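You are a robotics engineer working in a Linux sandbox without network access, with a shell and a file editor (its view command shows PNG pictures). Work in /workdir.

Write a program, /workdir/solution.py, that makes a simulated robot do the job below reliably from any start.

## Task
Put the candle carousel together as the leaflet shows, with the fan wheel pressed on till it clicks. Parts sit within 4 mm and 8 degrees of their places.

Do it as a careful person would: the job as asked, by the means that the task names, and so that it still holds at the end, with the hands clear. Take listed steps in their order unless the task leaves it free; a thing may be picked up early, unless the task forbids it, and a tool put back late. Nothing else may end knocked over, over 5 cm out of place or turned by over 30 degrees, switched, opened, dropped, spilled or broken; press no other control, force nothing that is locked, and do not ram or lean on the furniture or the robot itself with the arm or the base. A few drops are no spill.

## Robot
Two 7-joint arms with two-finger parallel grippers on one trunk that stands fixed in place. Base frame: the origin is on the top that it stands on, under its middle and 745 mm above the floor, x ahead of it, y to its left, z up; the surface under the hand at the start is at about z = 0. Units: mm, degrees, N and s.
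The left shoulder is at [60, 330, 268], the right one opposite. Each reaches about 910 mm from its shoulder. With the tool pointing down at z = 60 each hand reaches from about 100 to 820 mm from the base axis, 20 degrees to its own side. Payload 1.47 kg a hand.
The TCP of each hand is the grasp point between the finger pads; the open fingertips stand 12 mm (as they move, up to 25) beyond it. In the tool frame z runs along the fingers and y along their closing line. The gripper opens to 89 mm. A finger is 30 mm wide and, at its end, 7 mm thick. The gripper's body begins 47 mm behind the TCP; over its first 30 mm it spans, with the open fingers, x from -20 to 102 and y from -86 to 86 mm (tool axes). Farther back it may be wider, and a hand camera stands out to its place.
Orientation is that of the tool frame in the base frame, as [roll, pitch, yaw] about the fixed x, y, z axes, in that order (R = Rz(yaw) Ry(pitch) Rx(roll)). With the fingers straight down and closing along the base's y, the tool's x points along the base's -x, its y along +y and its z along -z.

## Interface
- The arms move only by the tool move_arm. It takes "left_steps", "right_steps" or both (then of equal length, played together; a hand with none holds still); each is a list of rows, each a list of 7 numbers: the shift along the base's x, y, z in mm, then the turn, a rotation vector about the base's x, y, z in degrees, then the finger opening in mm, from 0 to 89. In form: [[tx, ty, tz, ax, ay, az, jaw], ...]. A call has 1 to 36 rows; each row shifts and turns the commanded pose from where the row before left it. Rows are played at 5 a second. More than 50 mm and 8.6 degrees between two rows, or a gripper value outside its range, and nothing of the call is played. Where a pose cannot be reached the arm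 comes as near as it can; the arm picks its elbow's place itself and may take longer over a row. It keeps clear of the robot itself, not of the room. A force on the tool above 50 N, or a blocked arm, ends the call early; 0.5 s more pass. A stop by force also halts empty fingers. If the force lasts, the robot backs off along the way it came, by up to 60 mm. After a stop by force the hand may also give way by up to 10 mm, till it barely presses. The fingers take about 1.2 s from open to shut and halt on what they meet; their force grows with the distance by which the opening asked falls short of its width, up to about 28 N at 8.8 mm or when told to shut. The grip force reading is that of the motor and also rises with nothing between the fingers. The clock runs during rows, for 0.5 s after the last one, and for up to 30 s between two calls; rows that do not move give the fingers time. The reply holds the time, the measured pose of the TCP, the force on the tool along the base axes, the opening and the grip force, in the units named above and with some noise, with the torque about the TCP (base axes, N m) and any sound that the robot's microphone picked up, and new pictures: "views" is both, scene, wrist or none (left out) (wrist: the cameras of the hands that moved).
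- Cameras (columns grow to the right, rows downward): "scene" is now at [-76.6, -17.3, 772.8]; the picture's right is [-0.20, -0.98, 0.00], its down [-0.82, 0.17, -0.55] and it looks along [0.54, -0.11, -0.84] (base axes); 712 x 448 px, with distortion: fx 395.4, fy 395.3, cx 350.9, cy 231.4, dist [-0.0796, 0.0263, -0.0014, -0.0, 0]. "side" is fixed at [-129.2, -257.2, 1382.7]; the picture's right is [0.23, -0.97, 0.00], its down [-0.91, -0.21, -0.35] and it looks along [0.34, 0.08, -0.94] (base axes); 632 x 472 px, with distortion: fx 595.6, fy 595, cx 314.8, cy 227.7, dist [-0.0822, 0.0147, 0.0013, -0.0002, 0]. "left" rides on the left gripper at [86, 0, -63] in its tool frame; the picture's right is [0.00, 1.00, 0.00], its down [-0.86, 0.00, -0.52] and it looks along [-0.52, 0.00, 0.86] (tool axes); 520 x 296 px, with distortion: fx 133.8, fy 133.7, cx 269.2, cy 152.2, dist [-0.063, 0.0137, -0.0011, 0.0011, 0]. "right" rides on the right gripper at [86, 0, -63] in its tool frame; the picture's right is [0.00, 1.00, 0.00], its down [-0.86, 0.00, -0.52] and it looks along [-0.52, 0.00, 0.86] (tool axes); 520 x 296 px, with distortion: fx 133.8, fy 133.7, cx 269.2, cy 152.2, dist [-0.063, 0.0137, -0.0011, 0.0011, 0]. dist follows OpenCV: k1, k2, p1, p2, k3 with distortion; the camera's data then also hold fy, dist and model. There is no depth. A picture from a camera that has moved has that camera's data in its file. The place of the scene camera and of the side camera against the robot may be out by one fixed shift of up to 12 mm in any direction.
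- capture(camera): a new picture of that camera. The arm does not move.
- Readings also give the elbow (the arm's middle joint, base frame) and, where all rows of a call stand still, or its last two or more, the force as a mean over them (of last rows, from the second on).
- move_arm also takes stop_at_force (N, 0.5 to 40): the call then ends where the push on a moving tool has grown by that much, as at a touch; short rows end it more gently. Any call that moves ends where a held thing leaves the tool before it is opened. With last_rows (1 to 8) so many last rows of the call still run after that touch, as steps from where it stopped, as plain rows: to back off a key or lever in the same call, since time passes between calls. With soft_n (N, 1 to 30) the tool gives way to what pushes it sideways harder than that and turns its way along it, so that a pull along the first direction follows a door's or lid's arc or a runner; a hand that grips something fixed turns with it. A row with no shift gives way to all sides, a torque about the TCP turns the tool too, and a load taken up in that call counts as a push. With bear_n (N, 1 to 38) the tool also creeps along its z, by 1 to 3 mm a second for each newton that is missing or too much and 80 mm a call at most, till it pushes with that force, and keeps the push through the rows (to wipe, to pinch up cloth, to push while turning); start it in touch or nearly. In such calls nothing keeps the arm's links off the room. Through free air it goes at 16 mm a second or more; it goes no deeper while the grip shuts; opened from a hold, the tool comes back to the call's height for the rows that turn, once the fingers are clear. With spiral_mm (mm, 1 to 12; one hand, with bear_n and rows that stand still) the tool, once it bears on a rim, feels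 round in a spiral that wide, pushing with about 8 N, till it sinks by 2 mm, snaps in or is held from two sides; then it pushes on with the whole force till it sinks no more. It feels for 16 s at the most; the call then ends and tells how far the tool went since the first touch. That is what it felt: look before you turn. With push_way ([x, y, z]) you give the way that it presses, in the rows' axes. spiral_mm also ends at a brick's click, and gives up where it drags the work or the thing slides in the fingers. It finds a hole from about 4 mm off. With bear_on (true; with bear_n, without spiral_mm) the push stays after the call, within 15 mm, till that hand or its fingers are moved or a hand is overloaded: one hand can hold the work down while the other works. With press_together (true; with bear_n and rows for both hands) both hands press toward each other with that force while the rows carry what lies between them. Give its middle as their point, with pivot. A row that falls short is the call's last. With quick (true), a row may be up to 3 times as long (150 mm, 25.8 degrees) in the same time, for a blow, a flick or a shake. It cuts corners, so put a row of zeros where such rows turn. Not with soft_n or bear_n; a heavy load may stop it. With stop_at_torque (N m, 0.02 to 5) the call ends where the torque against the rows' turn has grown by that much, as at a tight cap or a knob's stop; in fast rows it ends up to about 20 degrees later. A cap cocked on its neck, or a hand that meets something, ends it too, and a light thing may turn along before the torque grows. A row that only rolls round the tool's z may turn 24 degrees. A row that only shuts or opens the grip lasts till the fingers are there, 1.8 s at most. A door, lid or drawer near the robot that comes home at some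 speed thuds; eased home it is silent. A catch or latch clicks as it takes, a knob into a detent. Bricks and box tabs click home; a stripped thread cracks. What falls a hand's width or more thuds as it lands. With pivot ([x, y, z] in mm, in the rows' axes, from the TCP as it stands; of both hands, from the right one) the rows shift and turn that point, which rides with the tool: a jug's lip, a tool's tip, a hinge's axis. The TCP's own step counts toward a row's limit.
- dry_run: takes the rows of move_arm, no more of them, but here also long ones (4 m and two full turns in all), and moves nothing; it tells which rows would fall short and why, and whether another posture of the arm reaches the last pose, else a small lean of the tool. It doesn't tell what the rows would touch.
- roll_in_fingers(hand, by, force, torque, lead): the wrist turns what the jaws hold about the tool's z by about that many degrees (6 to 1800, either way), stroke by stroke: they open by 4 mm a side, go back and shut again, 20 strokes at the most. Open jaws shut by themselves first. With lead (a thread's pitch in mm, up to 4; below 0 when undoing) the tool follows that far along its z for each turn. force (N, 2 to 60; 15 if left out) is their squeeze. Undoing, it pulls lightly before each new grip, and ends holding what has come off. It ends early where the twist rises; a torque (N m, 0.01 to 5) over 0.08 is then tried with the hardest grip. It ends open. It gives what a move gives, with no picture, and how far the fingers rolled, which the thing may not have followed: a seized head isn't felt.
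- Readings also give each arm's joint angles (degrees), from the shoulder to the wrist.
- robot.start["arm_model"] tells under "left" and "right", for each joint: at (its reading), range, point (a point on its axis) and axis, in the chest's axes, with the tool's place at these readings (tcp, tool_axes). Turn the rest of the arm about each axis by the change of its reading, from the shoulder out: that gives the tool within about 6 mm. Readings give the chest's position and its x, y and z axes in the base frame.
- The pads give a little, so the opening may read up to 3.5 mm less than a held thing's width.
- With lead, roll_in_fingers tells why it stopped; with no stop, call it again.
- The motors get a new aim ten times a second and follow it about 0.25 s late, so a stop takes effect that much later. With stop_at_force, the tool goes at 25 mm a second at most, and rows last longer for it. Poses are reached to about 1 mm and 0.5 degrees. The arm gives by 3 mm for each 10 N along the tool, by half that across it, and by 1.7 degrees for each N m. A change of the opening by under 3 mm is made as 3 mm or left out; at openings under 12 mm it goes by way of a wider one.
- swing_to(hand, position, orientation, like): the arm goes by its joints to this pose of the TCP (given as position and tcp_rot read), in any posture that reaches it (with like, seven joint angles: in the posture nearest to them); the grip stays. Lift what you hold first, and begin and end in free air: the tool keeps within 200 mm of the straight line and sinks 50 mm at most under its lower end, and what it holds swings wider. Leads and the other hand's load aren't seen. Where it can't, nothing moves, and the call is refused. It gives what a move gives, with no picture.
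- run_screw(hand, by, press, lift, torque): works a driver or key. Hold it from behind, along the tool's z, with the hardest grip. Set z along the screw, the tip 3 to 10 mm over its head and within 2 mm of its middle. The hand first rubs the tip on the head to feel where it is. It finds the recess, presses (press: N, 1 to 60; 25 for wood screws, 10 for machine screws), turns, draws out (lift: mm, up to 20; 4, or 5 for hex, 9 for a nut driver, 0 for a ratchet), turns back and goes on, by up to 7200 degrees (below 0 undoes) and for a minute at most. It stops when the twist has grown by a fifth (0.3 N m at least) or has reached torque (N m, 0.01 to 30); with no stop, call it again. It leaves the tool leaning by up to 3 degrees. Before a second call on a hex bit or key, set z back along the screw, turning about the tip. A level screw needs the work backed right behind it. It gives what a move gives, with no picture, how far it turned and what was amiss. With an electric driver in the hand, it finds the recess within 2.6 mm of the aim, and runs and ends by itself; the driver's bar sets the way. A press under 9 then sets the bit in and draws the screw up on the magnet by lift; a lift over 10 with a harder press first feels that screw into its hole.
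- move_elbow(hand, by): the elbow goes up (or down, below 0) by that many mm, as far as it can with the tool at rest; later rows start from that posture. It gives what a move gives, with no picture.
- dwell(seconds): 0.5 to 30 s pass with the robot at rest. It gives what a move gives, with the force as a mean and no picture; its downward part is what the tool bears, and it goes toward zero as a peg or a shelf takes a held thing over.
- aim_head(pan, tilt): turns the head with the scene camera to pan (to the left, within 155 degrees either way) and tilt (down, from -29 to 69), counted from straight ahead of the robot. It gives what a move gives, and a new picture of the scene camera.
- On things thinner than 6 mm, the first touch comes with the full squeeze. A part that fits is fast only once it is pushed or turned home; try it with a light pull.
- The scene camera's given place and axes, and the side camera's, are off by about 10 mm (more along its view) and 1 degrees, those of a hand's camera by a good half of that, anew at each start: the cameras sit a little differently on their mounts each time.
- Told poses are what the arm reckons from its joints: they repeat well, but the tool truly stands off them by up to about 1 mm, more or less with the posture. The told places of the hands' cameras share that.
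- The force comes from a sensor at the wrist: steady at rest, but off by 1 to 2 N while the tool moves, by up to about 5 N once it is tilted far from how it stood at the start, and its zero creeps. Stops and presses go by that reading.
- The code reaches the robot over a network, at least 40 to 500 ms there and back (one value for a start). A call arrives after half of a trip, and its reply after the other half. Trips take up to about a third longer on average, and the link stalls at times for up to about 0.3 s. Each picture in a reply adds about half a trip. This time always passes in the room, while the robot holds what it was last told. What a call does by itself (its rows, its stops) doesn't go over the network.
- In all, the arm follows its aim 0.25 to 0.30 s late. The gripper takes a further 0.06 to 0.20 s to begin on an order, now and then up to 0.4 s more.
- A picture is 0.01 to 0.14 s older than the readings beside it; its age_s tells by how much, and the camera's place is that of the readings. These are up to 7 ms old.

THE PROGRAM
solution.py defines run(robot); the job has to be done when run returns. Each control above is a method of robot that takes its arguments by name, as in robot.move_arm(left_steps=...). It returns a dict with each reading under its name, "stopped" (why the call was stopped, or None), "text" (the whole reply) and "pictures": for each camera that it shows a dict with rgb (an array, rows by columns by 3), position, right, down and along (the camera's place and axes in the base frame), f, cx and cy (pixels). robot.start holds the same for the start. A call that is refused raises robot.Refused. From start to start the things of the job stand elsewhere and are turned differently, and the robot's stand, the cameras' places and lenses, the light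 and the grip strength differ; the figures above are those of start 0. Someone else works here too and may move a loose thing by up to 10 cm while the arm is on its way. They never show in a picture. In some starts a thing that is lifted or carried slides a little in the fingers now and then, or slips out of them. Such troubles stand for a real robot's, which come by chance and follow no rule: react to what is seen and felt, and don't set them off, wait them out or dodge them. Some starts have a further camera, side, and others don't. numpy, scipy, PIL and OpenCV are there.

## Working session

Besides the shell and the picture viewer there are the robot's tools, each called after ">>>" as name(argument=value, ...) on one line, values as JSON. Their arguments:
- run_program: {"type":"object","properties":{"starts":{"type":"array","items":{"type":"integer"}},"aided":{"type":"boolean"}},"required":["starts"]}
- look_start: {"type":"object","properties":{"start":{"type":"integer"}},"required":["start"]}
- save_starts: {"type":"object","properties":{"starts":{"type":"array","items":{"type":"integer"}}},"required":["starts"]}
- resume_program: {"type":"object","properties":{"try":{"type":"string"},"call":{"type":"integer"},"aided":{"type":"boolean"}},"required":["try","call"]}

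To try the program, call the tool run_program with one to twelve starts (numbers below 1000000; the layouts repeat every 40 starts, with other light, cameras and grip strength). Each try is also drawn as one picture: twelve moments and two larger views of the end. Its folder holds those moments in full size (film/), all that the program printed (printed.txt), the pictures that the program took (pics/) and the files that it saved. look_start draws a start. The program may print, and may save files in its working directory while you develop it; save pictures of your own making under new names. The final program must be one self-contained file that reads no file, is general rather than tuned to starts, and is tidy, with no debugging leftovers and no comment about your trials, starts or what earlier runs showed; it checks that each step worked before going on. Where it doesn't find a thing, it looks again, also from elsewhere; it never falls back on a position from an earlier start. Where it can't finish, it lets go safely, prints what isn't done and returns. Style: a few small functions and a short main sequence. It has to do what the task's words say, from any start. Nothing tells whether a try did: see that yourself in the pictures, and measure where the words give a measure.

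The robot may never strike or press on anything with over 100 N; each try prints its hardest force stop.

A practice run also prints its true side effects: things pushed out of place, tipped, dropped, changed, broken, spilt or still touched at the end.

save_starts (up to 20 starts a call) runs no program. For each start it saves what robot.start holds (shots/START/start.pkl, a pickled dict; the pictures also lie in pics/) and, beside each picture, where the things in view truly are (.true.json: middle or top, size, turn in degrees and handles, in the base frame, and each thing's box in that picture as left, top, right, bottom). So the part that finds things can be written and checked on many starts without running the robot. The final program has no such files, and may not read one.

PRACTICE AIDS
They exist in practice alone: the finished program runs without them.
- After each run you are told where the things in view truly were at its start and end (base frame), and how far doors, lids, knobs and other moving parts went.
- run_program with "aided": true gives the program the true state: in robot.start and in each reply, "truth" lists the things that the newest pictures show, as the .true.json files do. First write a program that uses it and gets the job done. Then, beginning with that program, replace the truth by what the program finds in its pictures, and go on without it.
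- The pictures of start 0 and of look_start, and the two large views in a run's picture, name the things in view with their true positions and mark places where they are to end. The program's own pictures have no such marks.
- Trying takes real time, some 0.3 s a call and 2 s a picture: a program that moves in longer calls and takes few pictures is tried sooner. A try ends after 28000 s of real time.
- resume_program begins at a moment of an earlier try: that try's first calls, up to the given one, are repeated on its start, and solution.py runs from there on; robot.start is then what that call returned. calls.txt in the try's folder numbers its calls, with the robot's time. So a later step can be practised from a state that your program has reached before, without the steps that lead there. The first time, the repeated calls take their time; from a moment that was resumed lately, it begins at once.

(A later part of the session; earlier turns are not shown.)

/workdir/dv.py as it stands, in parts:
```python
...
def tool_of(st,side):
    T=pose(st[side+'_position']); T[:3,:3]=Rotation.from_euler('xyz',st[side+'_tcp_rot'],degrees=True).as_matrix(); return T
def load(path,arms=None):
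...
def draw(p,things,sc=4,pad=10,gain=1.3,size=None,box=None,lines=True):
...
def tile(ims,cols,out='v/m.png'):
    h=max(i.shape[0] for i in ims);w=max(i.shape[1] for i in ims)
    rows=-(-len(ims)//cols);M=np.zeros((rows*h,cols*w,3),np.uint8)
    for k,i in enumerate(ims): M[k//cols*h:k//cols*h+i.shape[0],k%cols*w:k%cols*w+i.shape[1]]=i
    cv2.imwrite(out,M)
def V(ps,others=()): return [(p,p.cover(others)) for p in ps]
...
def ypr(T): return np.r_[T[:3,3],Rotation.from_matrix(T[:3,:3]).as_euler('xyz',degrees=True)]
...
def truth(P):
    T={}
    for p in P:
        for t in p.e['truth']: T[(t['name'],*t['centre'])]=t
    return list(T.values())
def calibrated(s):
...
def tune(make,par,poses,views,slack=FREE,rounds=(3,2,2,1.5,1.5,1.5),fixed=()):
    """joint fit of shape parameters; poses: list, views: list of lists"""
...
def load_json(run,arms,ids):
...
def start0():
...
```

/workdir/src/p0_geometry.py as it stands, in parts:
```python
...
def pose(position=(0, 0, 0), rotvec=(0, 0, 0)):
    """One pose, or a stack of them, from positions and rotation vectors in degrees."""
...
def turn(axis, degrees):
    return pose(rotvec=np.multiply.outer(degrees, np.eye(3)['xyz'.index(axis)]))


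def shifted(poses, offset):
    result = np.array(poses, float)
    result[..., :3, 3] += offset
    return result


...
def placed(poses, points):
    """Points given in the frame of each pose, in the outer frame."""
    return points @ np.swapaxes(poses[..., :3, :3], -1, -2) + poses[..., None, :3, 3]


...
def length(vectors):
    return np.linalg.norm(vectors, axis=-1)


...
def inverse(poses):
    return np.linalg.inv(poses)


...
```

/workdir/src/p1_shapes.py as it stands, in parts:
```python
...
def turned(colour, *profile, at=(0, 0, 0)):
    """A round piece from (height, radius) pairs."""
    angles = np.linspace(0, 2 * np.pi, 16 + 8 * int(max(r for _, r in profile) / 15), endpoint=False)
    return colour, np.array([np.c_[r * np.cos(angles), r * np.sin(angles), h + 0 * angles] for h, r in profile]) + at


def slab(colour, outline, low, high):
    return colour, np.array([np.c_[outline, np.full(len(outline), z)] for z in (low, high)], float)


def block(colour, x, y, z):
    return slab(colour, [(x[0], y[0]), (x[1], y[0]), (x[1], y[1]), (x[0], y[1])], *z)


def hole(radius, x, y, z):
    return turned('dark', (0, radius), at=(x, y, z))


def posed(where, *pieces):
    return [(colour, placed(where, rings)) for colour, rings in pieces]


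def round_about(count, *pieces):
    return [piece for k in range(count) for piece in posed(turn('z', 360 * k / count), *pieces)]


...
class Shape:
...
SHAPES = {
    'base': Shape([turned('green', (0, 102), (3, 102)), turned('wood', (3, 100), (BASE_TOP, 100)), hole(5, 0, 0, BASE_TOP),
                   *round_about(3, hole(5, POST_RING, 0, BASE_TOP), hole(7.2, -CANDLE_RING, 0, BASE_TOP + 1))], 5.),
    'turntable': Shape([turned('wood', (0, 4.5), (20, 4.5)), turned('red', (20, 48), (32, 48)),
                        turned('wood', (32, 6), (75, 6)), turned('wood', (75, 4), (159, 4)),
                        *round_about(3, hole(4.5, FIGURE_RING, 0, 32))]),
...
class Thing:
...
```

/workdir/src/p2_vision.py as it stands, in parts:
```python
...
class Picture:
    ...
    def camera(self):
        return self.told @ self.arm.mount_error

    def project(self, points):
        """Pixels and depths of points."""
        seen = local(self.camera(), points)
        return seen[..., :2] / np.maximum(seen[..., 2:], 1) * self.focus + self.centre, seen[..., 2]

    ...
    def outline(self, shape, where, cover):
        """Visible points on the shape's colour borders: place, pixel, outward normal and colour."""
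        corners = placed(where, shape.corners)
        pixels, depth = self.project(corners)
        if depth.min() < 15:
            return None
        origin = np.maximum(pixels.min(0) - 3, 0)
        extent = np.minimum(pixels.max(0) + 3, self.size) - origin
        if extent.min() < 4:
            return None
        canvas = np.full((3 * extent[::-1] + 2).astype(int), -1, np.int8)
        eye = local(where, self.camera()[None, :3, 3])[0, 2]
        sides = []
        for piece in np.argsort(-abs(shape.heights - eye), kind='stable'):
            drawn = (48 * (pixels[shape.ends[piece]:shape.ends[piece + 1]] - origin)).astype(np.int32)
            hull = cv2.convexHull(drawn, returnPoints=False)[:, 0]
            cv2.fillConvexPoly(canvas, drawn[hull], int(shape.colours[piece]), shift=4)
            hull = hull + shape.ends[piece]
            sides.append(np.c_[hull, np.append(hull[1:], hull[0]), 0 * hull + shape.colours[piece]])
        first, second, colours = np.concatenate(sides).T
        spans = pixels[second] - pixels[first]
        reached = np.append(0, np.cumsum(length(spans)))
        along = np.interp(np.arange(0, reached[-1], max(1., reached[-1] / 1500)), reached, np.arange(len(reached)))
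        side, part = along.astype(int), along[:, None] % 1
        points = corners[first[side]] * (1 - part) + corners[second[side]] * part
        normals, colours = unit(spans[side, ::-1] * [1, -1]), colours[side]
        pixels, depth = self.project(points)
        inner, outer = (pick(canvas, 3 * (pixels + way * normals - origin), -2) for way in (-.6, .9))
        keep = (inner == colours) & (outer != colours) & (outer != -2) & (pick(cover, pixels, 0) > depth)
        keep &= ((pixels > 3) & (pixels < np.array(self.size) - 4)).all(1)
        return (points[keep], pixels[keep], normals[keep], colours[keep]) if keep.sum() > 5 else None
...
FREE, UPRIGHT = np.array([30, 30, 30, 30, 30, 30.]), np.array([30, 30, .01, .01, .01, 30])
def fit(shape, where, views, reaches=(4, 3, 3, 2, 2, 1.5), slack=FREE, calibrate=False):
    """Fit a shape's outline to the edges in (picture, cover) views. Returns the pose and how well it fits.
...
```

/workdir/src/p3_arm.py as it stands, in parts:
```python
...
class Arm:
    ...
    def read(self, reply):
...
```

```bash
cd /workdir && cat > t.py <<'E'
from dv import *
arms,P,out=start0()
J=load_json('runs/005_start0',arms,[29,33,37,41,45,49,53,57,61,65,69,72,76,80,84])
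def near(ps,x,d): return [p for p in ps if length(p.camera()[:3,3]-x)<d]
def wheel(hr,hd,r0,r1,t0,t1,sw,s0,s1,vr,va,vb,ch):
    rim=slab('red',placed(turn('z',[-5,-5,5,5]),np.array([[[r0,0,0]],[[r1,0,0]],[[r1,0,0]],[[r0,0,0]]]))[:,0,:2],t0,t1)
    return [turned('red',(-hd,hr),(0,hr)),hole(ch,0,0,0),*round_about(36,rim),*round_about(6,block('dark',(vr-va,vr+va),(-vb,vb),(0,0)),*posed(turn('z',30),block('red',(27,57),(-sw,sw),(s0,s1))))]
par=dict(hr=29,hd=18,r0=55,r1=63,t0=-6,t1=-1,sw=2,s0=-6,s1=-1,vr=20,va=4.25,vb=3.25,ch=4.25)
sh=Shape(wheel(**par)); vs=V(near(J+P,[464,-248,45],260)); print(len(vs))
best=max((fit(sh,pose([463.7,-248.4,45],[0,0,a]),vs,(4,3,2,2),np.array([30,30,30,.1,.1,30])) for a in range(0,60,10)),key=lambda r:r[1]); print(best[1])
sh,(T,)=tune(wheel,par,[best[0]],[vs],np.array([30,30,30,.01,.01,30]))
ims=[draw(p,[Thing('tt',T,sh)],size=620) for p,_ in vs if p.outline(sh,T,_) is not None]
ims=sorted(ims,key=lambda i:i.size)[:3]
def crown(hr,t,w,l,pr,ph,ch):
    return [turned('green',(-t,hr),(0,hr)),hole(ch,0,0,0),*round_about(3,block('green',(0,l),(-w,w),(-t,0)),hole(ph,pr,0,0))]
par=dict(hr=18,t=10,w=11.25,l=76,pr=64,ph=5.5,ch=5.25)
sh=Shape(crown(**par)); vs=V(near(J+P,[333,-254,36],260)); print(len(vs))
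best=max((fit(sh,pose([333.3,-254.4,36],[0,0,a]),vs,(6,4,3,2,2),np.array([30,30,30,.1,.1,30])) for a in range(0,120,10)),key=lambda r:r[1]); print(best[1])
sh,(T,)=tune(crown,par,[best[0]],[vs],np.array([30,30,30,.01,.01,30]))
ims+=sorted([draw(p,[Thing('tt',T,sh)],size=620) for p,_ in vs if p.outline(sh,T,_) is not None],key=lambda i:i.size)[1:4]
tile(ims,3)
E
python t.py
```

```text
left 0.6405968482112203 [324.05 -54.78   0.     0.     0.     1.87] [-0.77  1.95 11.46 -0.71  0.27 -0.09]
right 0.725811684847014 [324.25 -53.95  -0.     0.     0.     1.8 ] [ -1.38   1.63 -10.78  -0.25  -0.1   -0.9 ]
18Traceback (most recent call last):
  File "/workdir/t.py", line 10, in <module>
    best=max((fit(sh,pose([463.7,-248.4,45],[0,0,a]),vs,(4,3,2,2),np.array([30,30,30,.1,.1,30])) for a in range(0,60,10)),key=lambda r:r[1]); print(best[1])
  File "/workdir/t.py", line 10, in <genexpr>
    best=max((fit(sh,pose([463.7,-248.4,45],[0,0,a]),vs,(4,3,2,2),np.array([30,30,30,.1,.1,30])) for a in range(0,60,10)),key=lambda r:r[1]); print(best[1])
              ~~~^^^^^^^^^^^^^^^^^^^^^^^^^^^^^^^^^^^^^^^^^^^^^^^^^^^^^^^^^^^^^^^^^^^^^^^^^^^^^^^
  File "<string>", line 363, in fit
  File "<string>", line 314, in outline
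IndexError: index 318 is out of bounds for axis 0 with size 318
```

View /workdir/v/m.png

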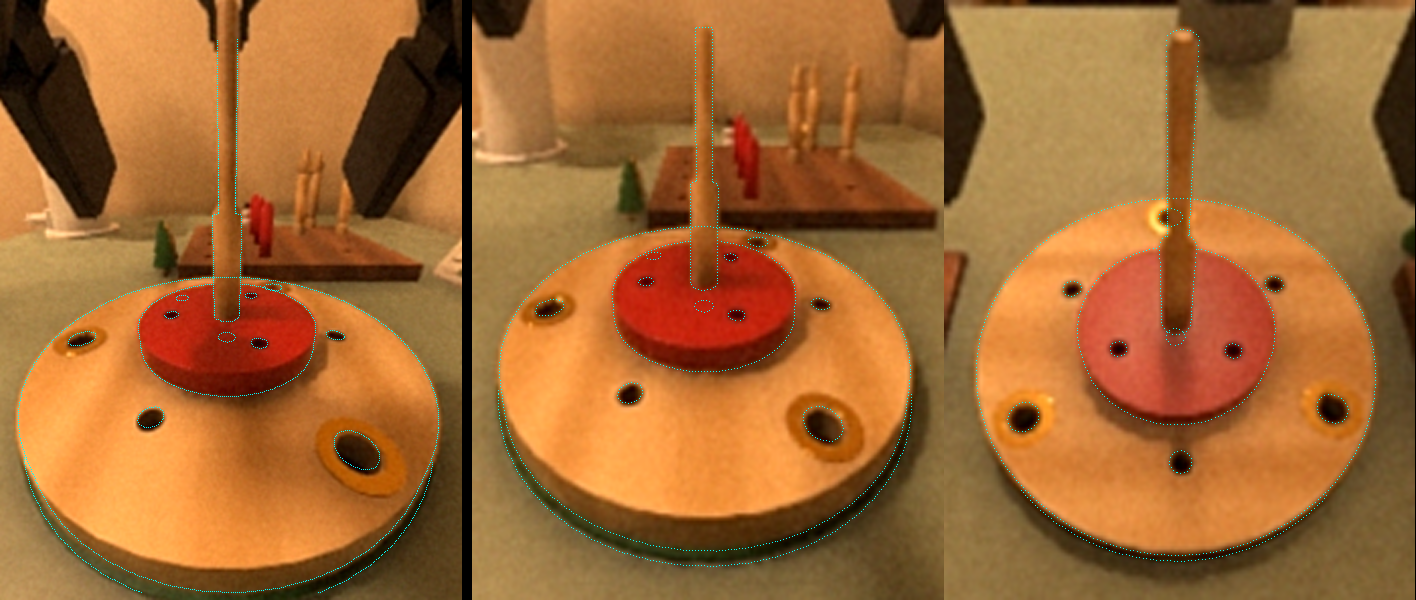

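```bash
cd /workdir && sed -i 's/np.arange(0, reached\[-1\], max/np.arange(0, reached[-1] - .1, max/' src/p2_vision.py && python t.py
```

```text
left 0.6411909862036528 [324.05 -54.78   0.     0.     0.     1.87] [-0.78  1.94 11.46 -0.71  0.27 -0.1 ]
right 0.7260201086717041 [324.25 -53.95  -0.     0.     0.     1.8 ] [ -1.38   1.63 -10.78  -0.25  -0.1   -0.9 ]
18
0.43797757120946235Traceback (most recent call last):
  File "/workdir/t.py", line 11, in <module>
    sh,(T,)=tune(wheel,par,[best[0]],[vs],np.array([30,30,30,.01,.01,30]))
            ~~~~^^^^^^^^^^^^^^^^^^^^^^^^^^^^^^^^^^^^^^^^^^^^^^^^^^^^^^^^^^
  File "/workdir/dv.py", line 62, in tune
    sh=mk(par); D=[(mk({**par,k:par[k]+.1}).corners-sh.corners)/.1 for k in keys]; n=len(keys)
                    ~~~~~~~~~~~~~~~~~~~~~~~~~~~~~~~^~~~~~~~~~~
ValueError: operands could not be broadcast together with shapes (464,3) (448,3) 
```

View /workdir/v/m.png

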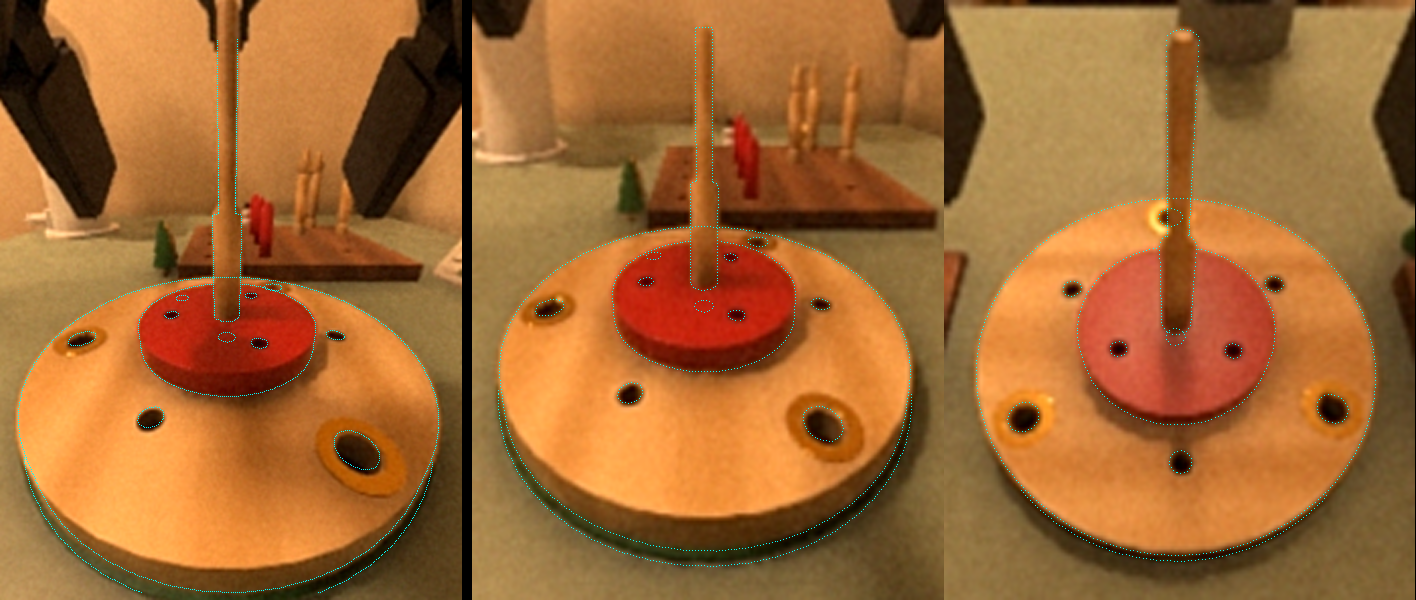

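```bash
cd /workdir && sed -i 's/16 + 8 \* int(max(r for _, r in profile) \/ 15)/20 if max(r for _, r in profile) < 24 else 72/' src/p1_shapes.py && python t.py | tail -n +3
```

```text
18
0.4385085355469268
score 0.53 hr=29.81(0.1) hd=14.30(0.2) r0=55.88(0.1) r1=64.07(0.1) t0=-4.56(0.1) t1=-0.22(0.1) sw=1.94(0.1) s0=-4.69(0.1) s1=-0.89(0.1) vr=19.88(0.1) va=4.15(0.1) vb=3.15(0.1) ch=3.96(0.2)
   [ 463.73 -247.91   45.7    -0.15   -0.06   30.94]
21
0.5492516391307624
score 0.58 hr=17.49(0.1) t=9.23(0.1) w=11.87(0.0) l=76.33(0.1) pr=63.80(0.1) ph=5.58(0.0) ch=5.05(0.1)
   [ 333.85 -254.81   36.85   -0.16    0.19   60.7 ]
```

View /workdir/v/m.png

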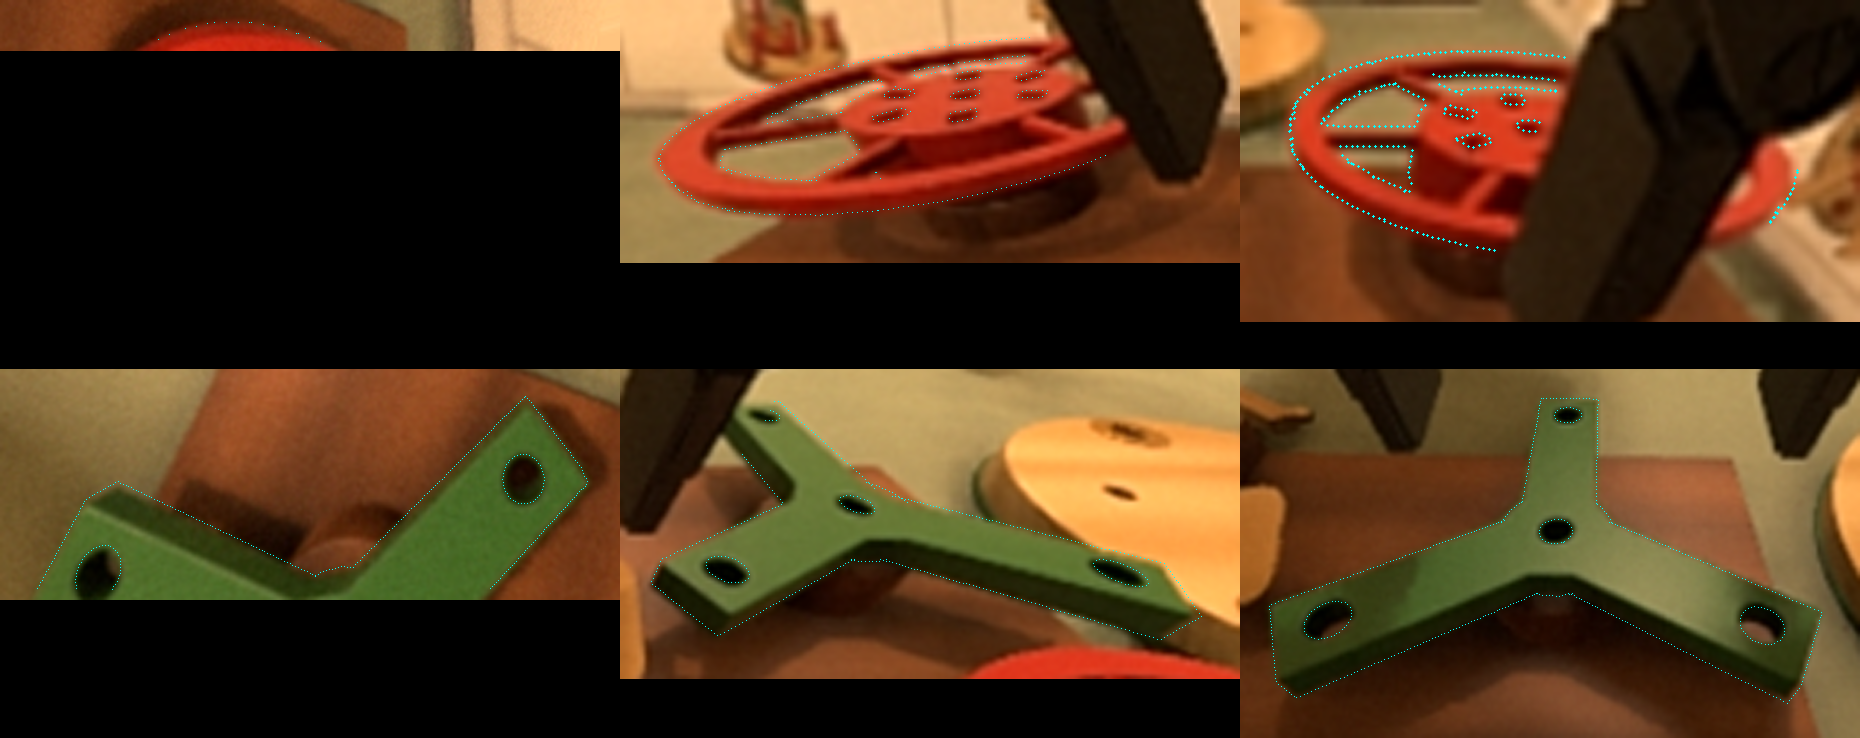

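```bash
cd /workdir && cat >> dv.py <<'E'
def orth(p,O,ex,ey,xr,yr,s=3,grid=20,gain=1.6):
    xs=np.arange(xr[0],xr[1],1/s); ys=np.arange(yr[1],yr[0],-1/s); X,Y=np.meshgrid(xs,ys)
    uv=p.project(np.array(O)+X[...,None]*np.array(ex,float)+Y[...,None]*np.array(ey,float))[0].astype(np.float32)
    im=cv2.remap(p.rgb[...,::-1].copy(),uv[...,0],uv[...,1],cv2.INTER_CUBIC); im=np.clip(255*(im.clip(0)/255.*gain)**.8,0,255).astype(np.uint8); o=im.copy()
    gx=range(-(-xr[0]//grid)*grid,xr[1],grid); gy=range(-(-yr[0]//grid)*grid,yr[1],grid)
    for x in gx: cv2.line(o,(int((x-xr[0])*s),0),(int((x-xr[0])*s),9999),(255,255,0))
    for y in gy: cv2.line(o,(0,int((yr[1]-y)*s)),(9999,int((yr[1]-y)*s)),(255,255,0))
    im=cv2.addWeighted(im,.75,o,.25,0)
    for x in gx: cv2.putText(im,str(x),(int((x-xr[0])*s)+1,12),0,.35,(255,255,255))
    for y in gy: cv2.putText(im,str(y),(0,int((yr[1]-y)*s)-1),0,.35,(255,255,255))
    return im
E
cat > t.py <<'E'
from dv import *
arms,P,out=calibrated(10)
ims=[orth(P[3],[0,0,20],[1,0,0],[0,1,0],(250,560),(30,350),2),orth(P[15],[0,0,20],[1,0,0],[0,1,0],(240,560),(-500,-150),2)]
arms,P,out=start0()
J=load_json('runs/005_start0',arms,[29,33,37,41,45,49,53,57,61,65,69,72,76,80,84])
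ims.append(J[9].rgb[::-1,::-1,::-1].clip(0,170).astype(np.float32)*1.5)
ims=[i.astype(np.uint8) for i in ims]
for k in (8,10,11): ims.append(cv2.resize((J[k].rgb[::-1,::-1,::-1].clip(0,170)*1.5).astype(np.uint8),None,fx=1.25,fy=1.25))
tile(ims,3); 
im=cv2.imread('v/m.png'); cv2.imwrite('v/m.png',im[:1080])
for k,p in enumerate(J): print(k,p.camera()[:3,3],p.camera()[:3,2])
E
python t.py | tail -n +3
```

```text
0 [ 314.06 -243.84  174.41] [ 0.19 -0.   -0.98]
1 [ 341.21 -314.28  158.28] [-0.    0.52 -0.85]
2 [ 425.26 -240.45  134.65] [-0.67  0.   -0.74]
3 [ 488.37 -240.34  164.61] [-0.2   0.   -0.98]
4 [ 465.45 -322.31  132.38] [ 0.    0.66 -0.75]
5 [ 375.56 -241.47  124.76] [ 0.72 -0.   -0.69]
6 [ 350.89 -391.62  150.53] [ 0.28 -0.01 -0.96]
7 [ 289.72 -391.98  107.85] [ 0.78 -0.   -0.63]
8 [ 385.19 -473.22  124.27] [-0.    0.66 -0.75]
9 [ 466.04 -390.03  124.56] [-0.67  0.   -0.75]
10 [ 383.47 -308.82  125.3 ] [-0.   -0.66 -0.75]
11 [ 396.78 -457.99  125.98] [-0.01 -0.52 -0.85]
12 [ 466.16 -528.08  126.8 ] [-0.52  0.   -0.86]
13 [ 399.32 -598.27  126.08] [-0.    0.52 -0.85]
14 [ 327.27 -530.8   126.16] [ 0.52  0.   -0.85]
```

View /workdir/v/m.png

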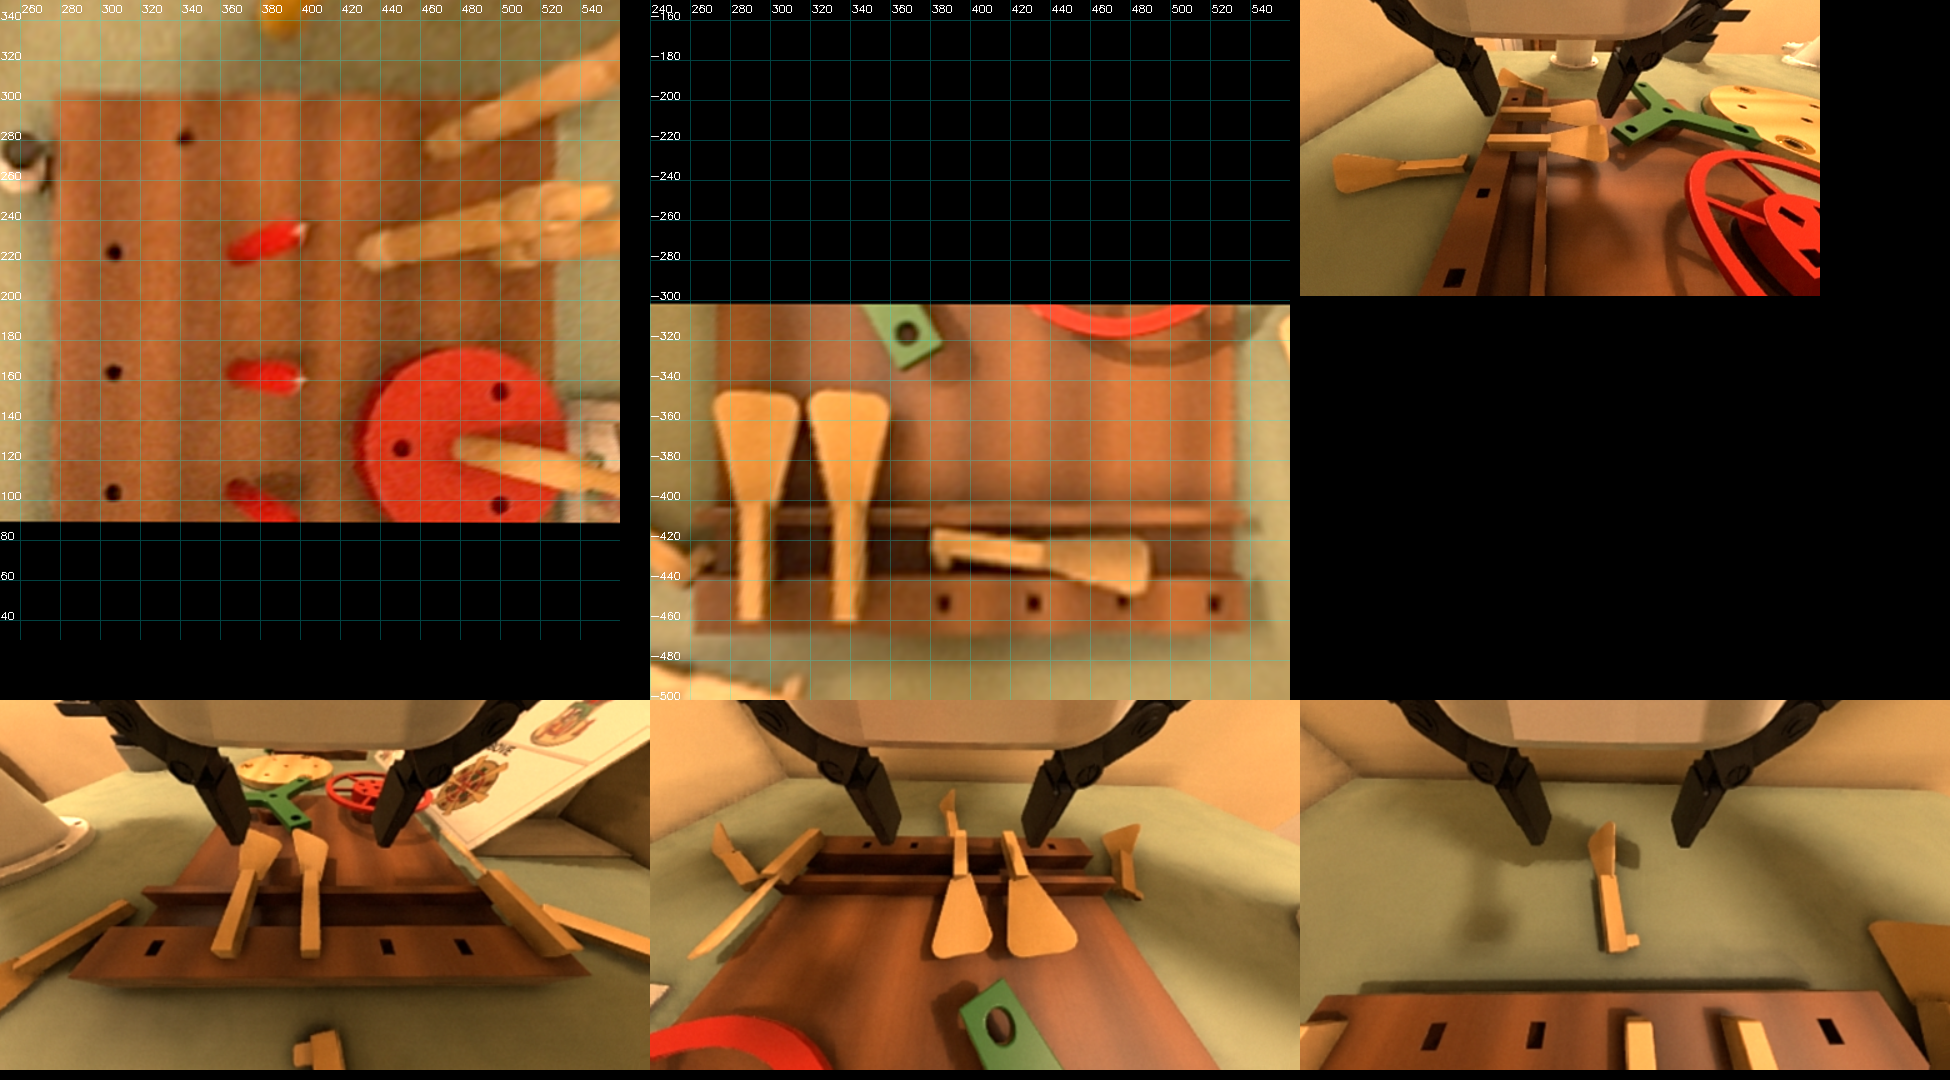

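```bash
cd /workdir && cat > t.py <<'E'
from dv import *
def left(x0,x1,y0,y1,h): return [block('tray',(x0,x1),(y0,y1),(0,h))]
def rack(x0,x1,y0,y1,h,b,r0,r1,top,c,s0,s1,t2):
    return [block('tray',(x0,x1),(y0,y1),(0,h)),block('tray',(-b,b),(r0,r1),(h,top)),block('tray',(-c,c),(s0,s1),(h,t2))]+[block('dark',(x-3.2,x+3.2),(-4.2,4.2),(top,top)) for x in range(-110,111,44)]
def leaf(w,l,a): return posed(turn('y',a),block('white',(0,1),(-w,w),(0,l)))
PL,VL,PR,VR,PF,VF=[],[],[],[],[],[]
for s in (10,16,1,5,11):
    arms,P,out=calibrated(s); tr=truth(P); vs=V(P)
    c=[t for t in tr if 'candle' in t['name']][1]['centre']; PL.append(pose([c[0],c[1],0])); VL.append(vs)
    c=[t for t in tr if 'crown' in t['name']][0]['centre']; PR.append(pose([c[0]+63,c[1]-196,0])); VR.append(vs)
    PF.append(pose([c[0]+213,c[1]+130,0])); VF.append(vs)
sl=np.array([.001,.001,.001,.001,.001,.001])
sh,PL=tune(left,dict(x0=-92,x1=160,y0=-85,y1=139,h=20),PL,VL,sl,(6,4,3,2,1.5))
sr,PR=tune(rack,dict(x0=-130,x1=120,y0=-12,y1=275,h=6,b=132,r0=-13,r1=13,top=27,c=132,s0=38,s1=45,t2=27),PR,VR,sl,(6,4,3,2,1.5))
shf=Shape(leaf(210,315,27),50)
for i in range(5):
    PF[i],sc=max((fit(shf,shifted(PF[i],[dx,dy,0]),VF[i],(16,12,8,6,4,3),UPRIGHT) for dx in(-20,20) for dy in(-60,-20,20,60)),key=lambda r:r[1]); print(sc,ypr(PF[i]))
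shf,PF=tune(leaf,dict(w=210,l=315,a=27),PF,VF,UPRIGHT,(8,6,4,3,2))
tile([draw(VL[0][i][0],[Thing('',PL[0],sh),Thing('',PR[0],sr),Thing('',PF[0],shf)],sc=1.8,box=[[0,0],[520,240]],gain=1.5) for i in (0,2,10,13)],2)
E
python t.py
```

```text
score 0.40 x0=-91.26(0.1) x1=157.17(0.1) y0=-86.36(0.0) y1=134.81(0.0) h=21.78(0.1)
   [368. 165.   0.   0.  -0.  -0.]
   [368. 165.   0.   0.  -0.  -0.]
   [318. 115.  -0.   0.   0.  -0.]
   [318. 115.  -0.   0.   0.  -0.]
score 0.37 x0=-144.48(0.1) x1=124.80(0.1) y0=-20.03(0.1) y1=253.37(0.1) h=8.99(0.2) b=124.33(0.2) r0=-14.92(0.1) r1=11.67(0.6) top=28.05(0.1) c=124.07(0.3) s0=37.50(0.6) s1=45.15(0.6) t2=27.83(0.4)
   [ 410. -449.    0.    0.   -0.   -0.]
   [ 410. -449.    0.    0.   -0.   -0.]
   [ 360. -499.    0.    0.   -0.   -0.]
   [ 360. -499.    0.    0.   -0.    0.]
0.20242456444148116 [ 545.73 -170.87    0.      0.      0.     -0.99]
0.13486529798663655 [ 547.74 -176.45    0.      0.      0.     -1.34]
0.10751093460447264 [ 501.74 -227.76    0.      0.      0.      0.7 ]
0.19338594100060608 [ 494.27 -220.64    0.      0.      0.     -0.59]
0.0 [ 490. -233.    0.    0.    0.    0.]
score 0.18 w=229.82(0.7) l=331.44(1.3) a=39.25(0.4)
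   [ 545.77 -178.93    0.      0.01    0.     -0.73]
   [ 547.47 -191.47    0.      0.02    0.     -1.19]
   [ 501.24 -240.49    0.01    0.03    0.      0.32]
   [ 495.   -229.77    0.01    0.     -0.01    0.18]
```

View /workdir/v/m.png

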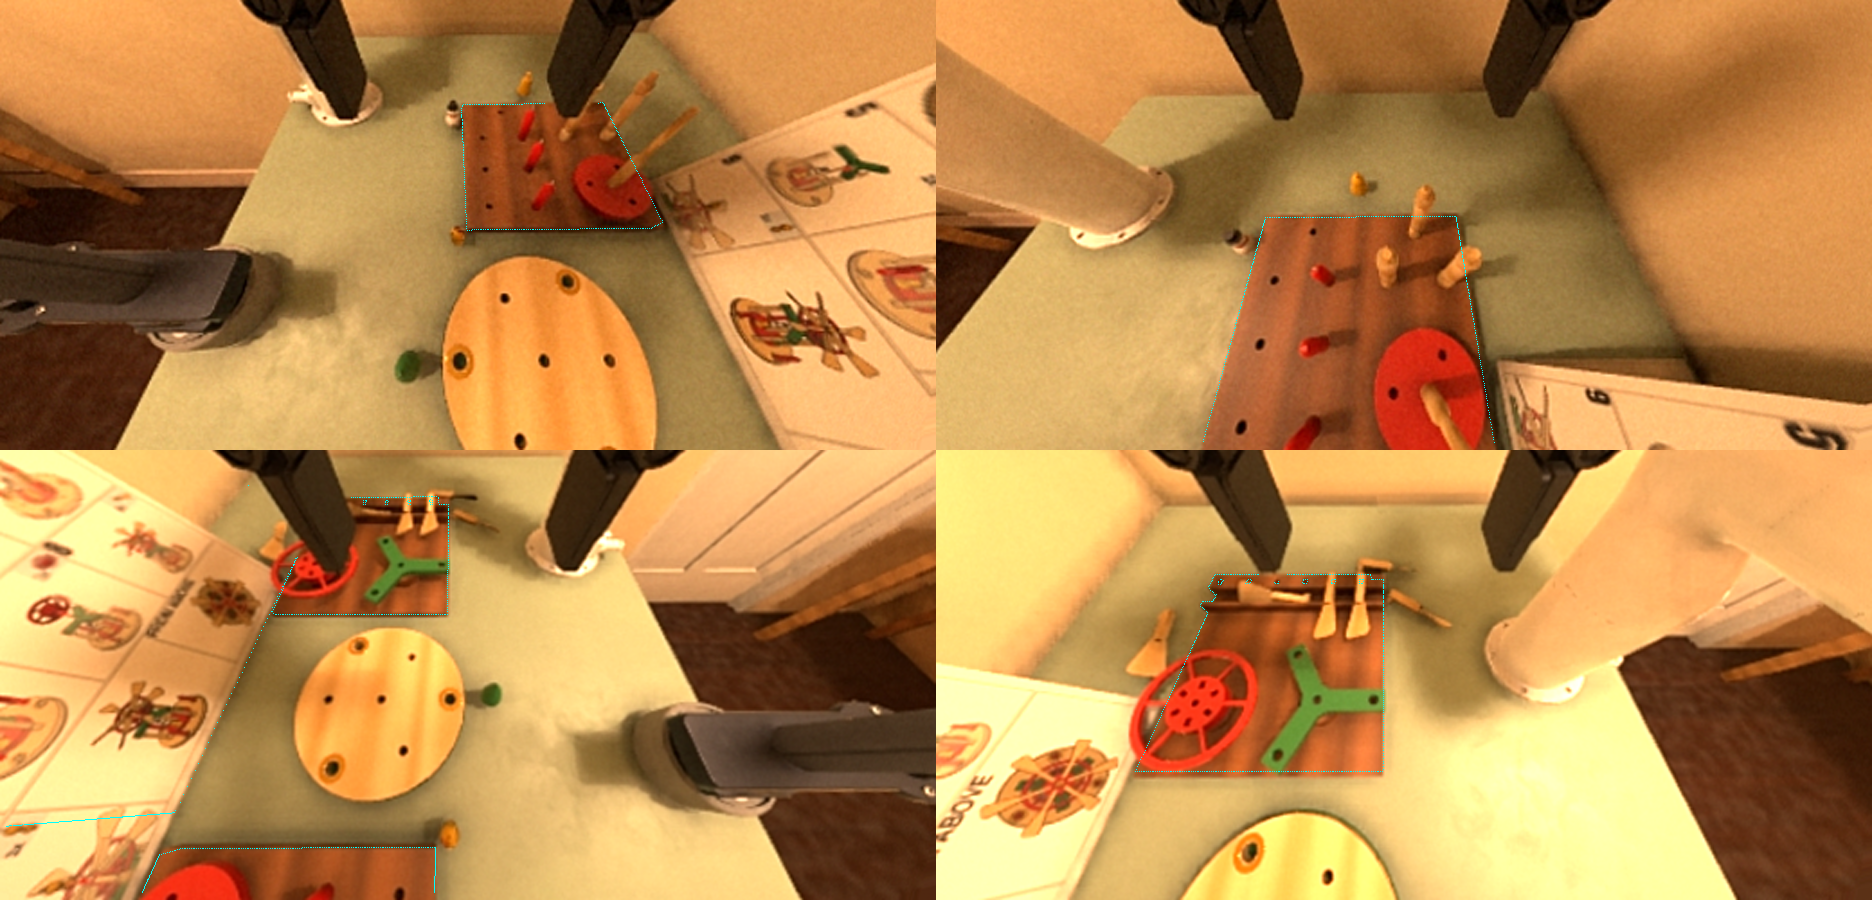

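```bash
cd /workdir && python - <<'E'
s=open('src/p2_vision.py').read()
a=s.index("        if depth.min() < 15:"); b=s.index("        canvas = np.full(")
s=s[:a]+'''        low, high = (limit.reduceat(np.c_[pixels, depth], shape.ends[:-1]) for limit in (np.minimum, np.maximum))
        shown = np.flatnonzero((low[:, 2] > 15) & (low[:, :2] < self.size).all(1) & (high[:, :2] > 0).all(1))
        if not len(shown):
            return None
        origin = np.maximum(low[shown, :2].min(0) - 3, 0)
        extent = np.minimum(high[shown, :2].max(0) + 3, self.size) - origin
'''+s[b:]
s=s.replace("for piece in np.argsort(-abs(shape.heights - eye), kind='stable'):","for piece in shown[np.argsort(-abs(shape.heights[shown] - eye), kind='stable')]:")
open('src/p2_vision.py','w').write(s)
E
cat e4.py | head -30; cat > t.py <<'E'
from dv import *
def leaf(w,l,a,z): return posed(pose([0,0,z],[0,a,0]),*[block('white',(0,1),(w*i/3,w*(i+1)/3),(l*j/4,l*(j+1)/4)) for i in range(-3,3) for j in range(4)])
PF,VF=[],[]
shf=Shape(leaf(210,315,27,0),50)
for s in (10,16,1,5,11):
    arms,P,out=calibrated(s); tr=truth(P); vs=V(P)
    c=[t for t in tr if 'crown' in t['name']][0]['centre']; T=pose([c[0]+200,c[1]+130,0]); VF.append(vs)
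    T,sc=max((fit(shf,shifted(T,[dx,dy,0]),vs,(16,12,8,6,4,3),UPRIGHT) for dx in(0,) for dy in(-30,0,30)),key=lambda r:r[1]); print(sc,ypr(T)); PF.append(T)
shf,PF=tune(leaf,dict(w=210,l=315,a=27,z=0),PF,VF,UPRIGHT,(12,8,6,4,3,2))
tile([draw(VF[0][i][0],[Thing('',PF[0],shf)],sc=1.2,box=[[0,0],[520,296]],gain=1.3) for i in (0,1,2,11,12,13)],3)
E
python t.py
```

```text
G=np.array([350,20,290.])
HZ=np.c_[[0,0,-1],[1,0,0],[0,-1,0]].astype(float)
def show(L,R,tag,offs):
    swing(L,G,HZ)
    for o,d in offs:
        R.view(tag,G+[0,-o,0],d,ori(180,-31)); 
    R.go(R.cp+[0,-200,60]); 
def pick(A,p,R,open_,close):
    p=np.array(p,float); swing(A,[*p[:2],260],R); A.go(p+[0,0,60],jaw=open_); servo(A,p,R); A.grip(close); A.shot('own',[*p[:2],260],R)
def back(A,p,R,open_):
    p=np.array(p,float); swing(A,[*p[:2],260],R); servo(A,p+[0,0,18],R); A.go(p,stop_at_force=4); print('back',A.p,A.F); A.grip(open_); A.go([*p[:2],260])
def main(robot):
    L,R=Arm(robot,'left'),Arm(robot,'right')
    L.kin,R.kin=Kin(robot.start,'left'),Kin(robot.start,'right')
    swing(R,[350,-250,380],ori(180,-31)); R.grip(30)
    for tag,p,yaw,op,offs in [('turntable',[470,129,166],90,30,[(50,100),(130,100),(170,100)]),('post',[435,224,139],90,30,[(30,90),(80,90),(130,90)]),('candle',[368,104,77],90,30,[(40,85),(70,85)]),
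        ('fir',[259,92,51],90,40,[(30,85),(45,85)]),('snowman',[365,318,68],90,40,[(30,85),(55,85)]),('bell',[254,137,50],90,40,[(30,85),(45,85)]),('finial',[482.3,352.7,51],90,40,[(30,85),(45,85)])]:
        pick(L,p,ori(yaw),op,0); show(L,R,tag,offs); back(L,p,ori(yaw),op)
    swing(L,[330,330,300],ori(90)); R.grip(89); swing(R,[450,-250,330],ori(20)); R.go([450,-250,200],ori(0))
    for y,z,yaw,pitch in [(-250,30,0,-5),(-120,30,0,-5),(-90,210,0,-10),(-150,210,0,-10),(-120,130,0,-10),(-260,130,0,-10)]:
        t=np.array([585+(z-30)*.51,y,z]); Rv=ori(0,pitch); p=t-(135*Rv@ALONG)-Rv@CAM
        R.view('leaf',t,140,Rv)
0.277385916308236 [550.05 -79.89   0.     0.     0.     0.3 ]
0.43889689754856903 [552.53 -72.12   0.     0.     0.    -0.18]
0.19845739477751076 [ 503.93 -135.6     0.      0.      0.      1.02]
0.2602448735645491 [ 498.42 -130.98    0.      0.      0.      0.04]
0.2198167459964115 [ 498.04 -128.86    0.      0.      0.      0.23]
score 0.52 w=210.25(0.0) l=311.55(0.4) a=30.36(0.1) z=5.58(0.1)
   [545.13 -61.52   0.    -0.01   0.     0.06]
   [547.82 -72.28   0.01  -0.05  -0.03  -0.71]
   [ 499.32 -127.56    0.      0.17    0.01    0.58]
   [ 494.48 -109.47   -0.02    0.09    0.     -0.14]
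```

View /workdir/v/m.png

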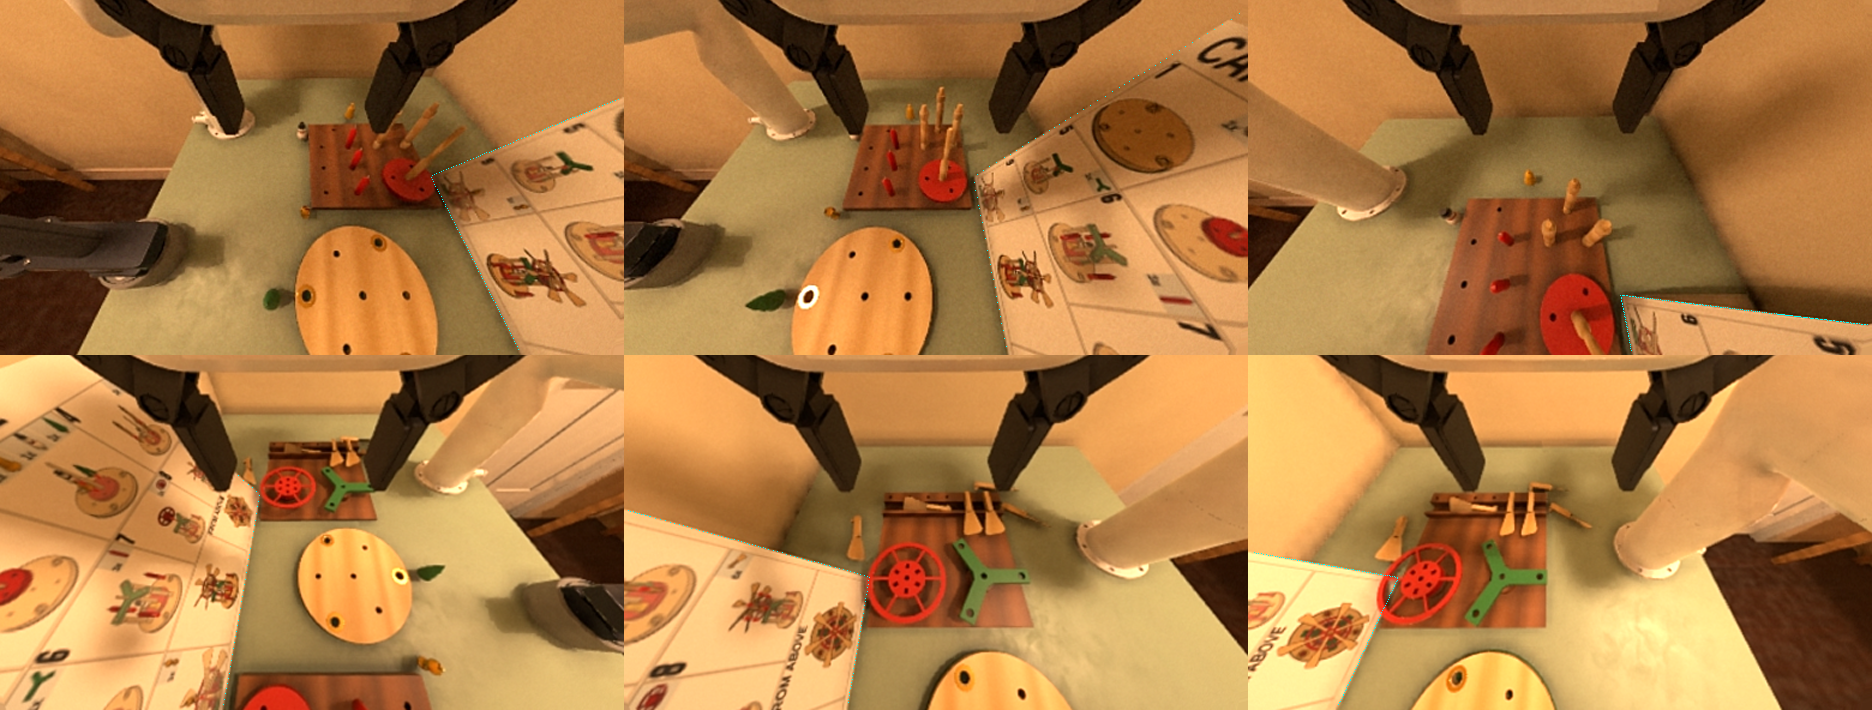

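```bash
cd /workdir && cat > t2.py <<'E'
from dv import *
arms,P,out=start0()
_,Q=load('runs/007_start0/log.pkl',arms)
foot=dict(turntable=(166,7.5),post=(139,7.5),candle=(77,4),fir=(51,0),snowman=(68,0),bell=(50,0),finial=(51,0))
SH=dict(SHAPES); SH['turntable']=Shape([turned('wood',(0,3),(1.5,4.5),(15.5,4.5)),turned('red',(15.5,48),(28,48)),turned('wood',(28,7),(82,7),(85,4)),turned('wood',(85,4),(159,4))])
ims=[]
for k,(z,f) in foot.items():
    if k=='turntable': continue
    ps=[p for p in Q if p.tag==k]; tool=tool_of(ps[0].e['state'],'left'); T=tool@pose([0,0,z-f],[180,0,0])
    T,sc=fit(SH[k],T,V(ps),(8,6,4,3,2,2),np.array([30,.5,30,30,30,30])); print(k,round(sc,2),ypr(inverse(tool)@T))
    ims.append(draw(ps[-1],[Thing(k,T,SH[k])],size=460,gain=2,pad=8))
tile(ims,4,'v/m2.png')
E
python t2.py | tail -n +3
```

```text
post 0.48 [  -3.08   -1.67  131.85 -179.24   -0.92    1.91]
candle 0.68 [  -0.94   -0.1    73.66 -179.92    0.69   18.31]
fir 0.4 [  1.54   0.46  51.65 179.46   4.75   3.44]
snowman 0.54 [ -0.15  -0.16  68.84 179.87   3.23  -4.66]
bell 0.44 [ -1.56  -0.51  50.74 179.75   0.62   0.9 ]
finial 0.49 [ -3.63   0.12  51.76 178.93  -2.95   1.29]
```

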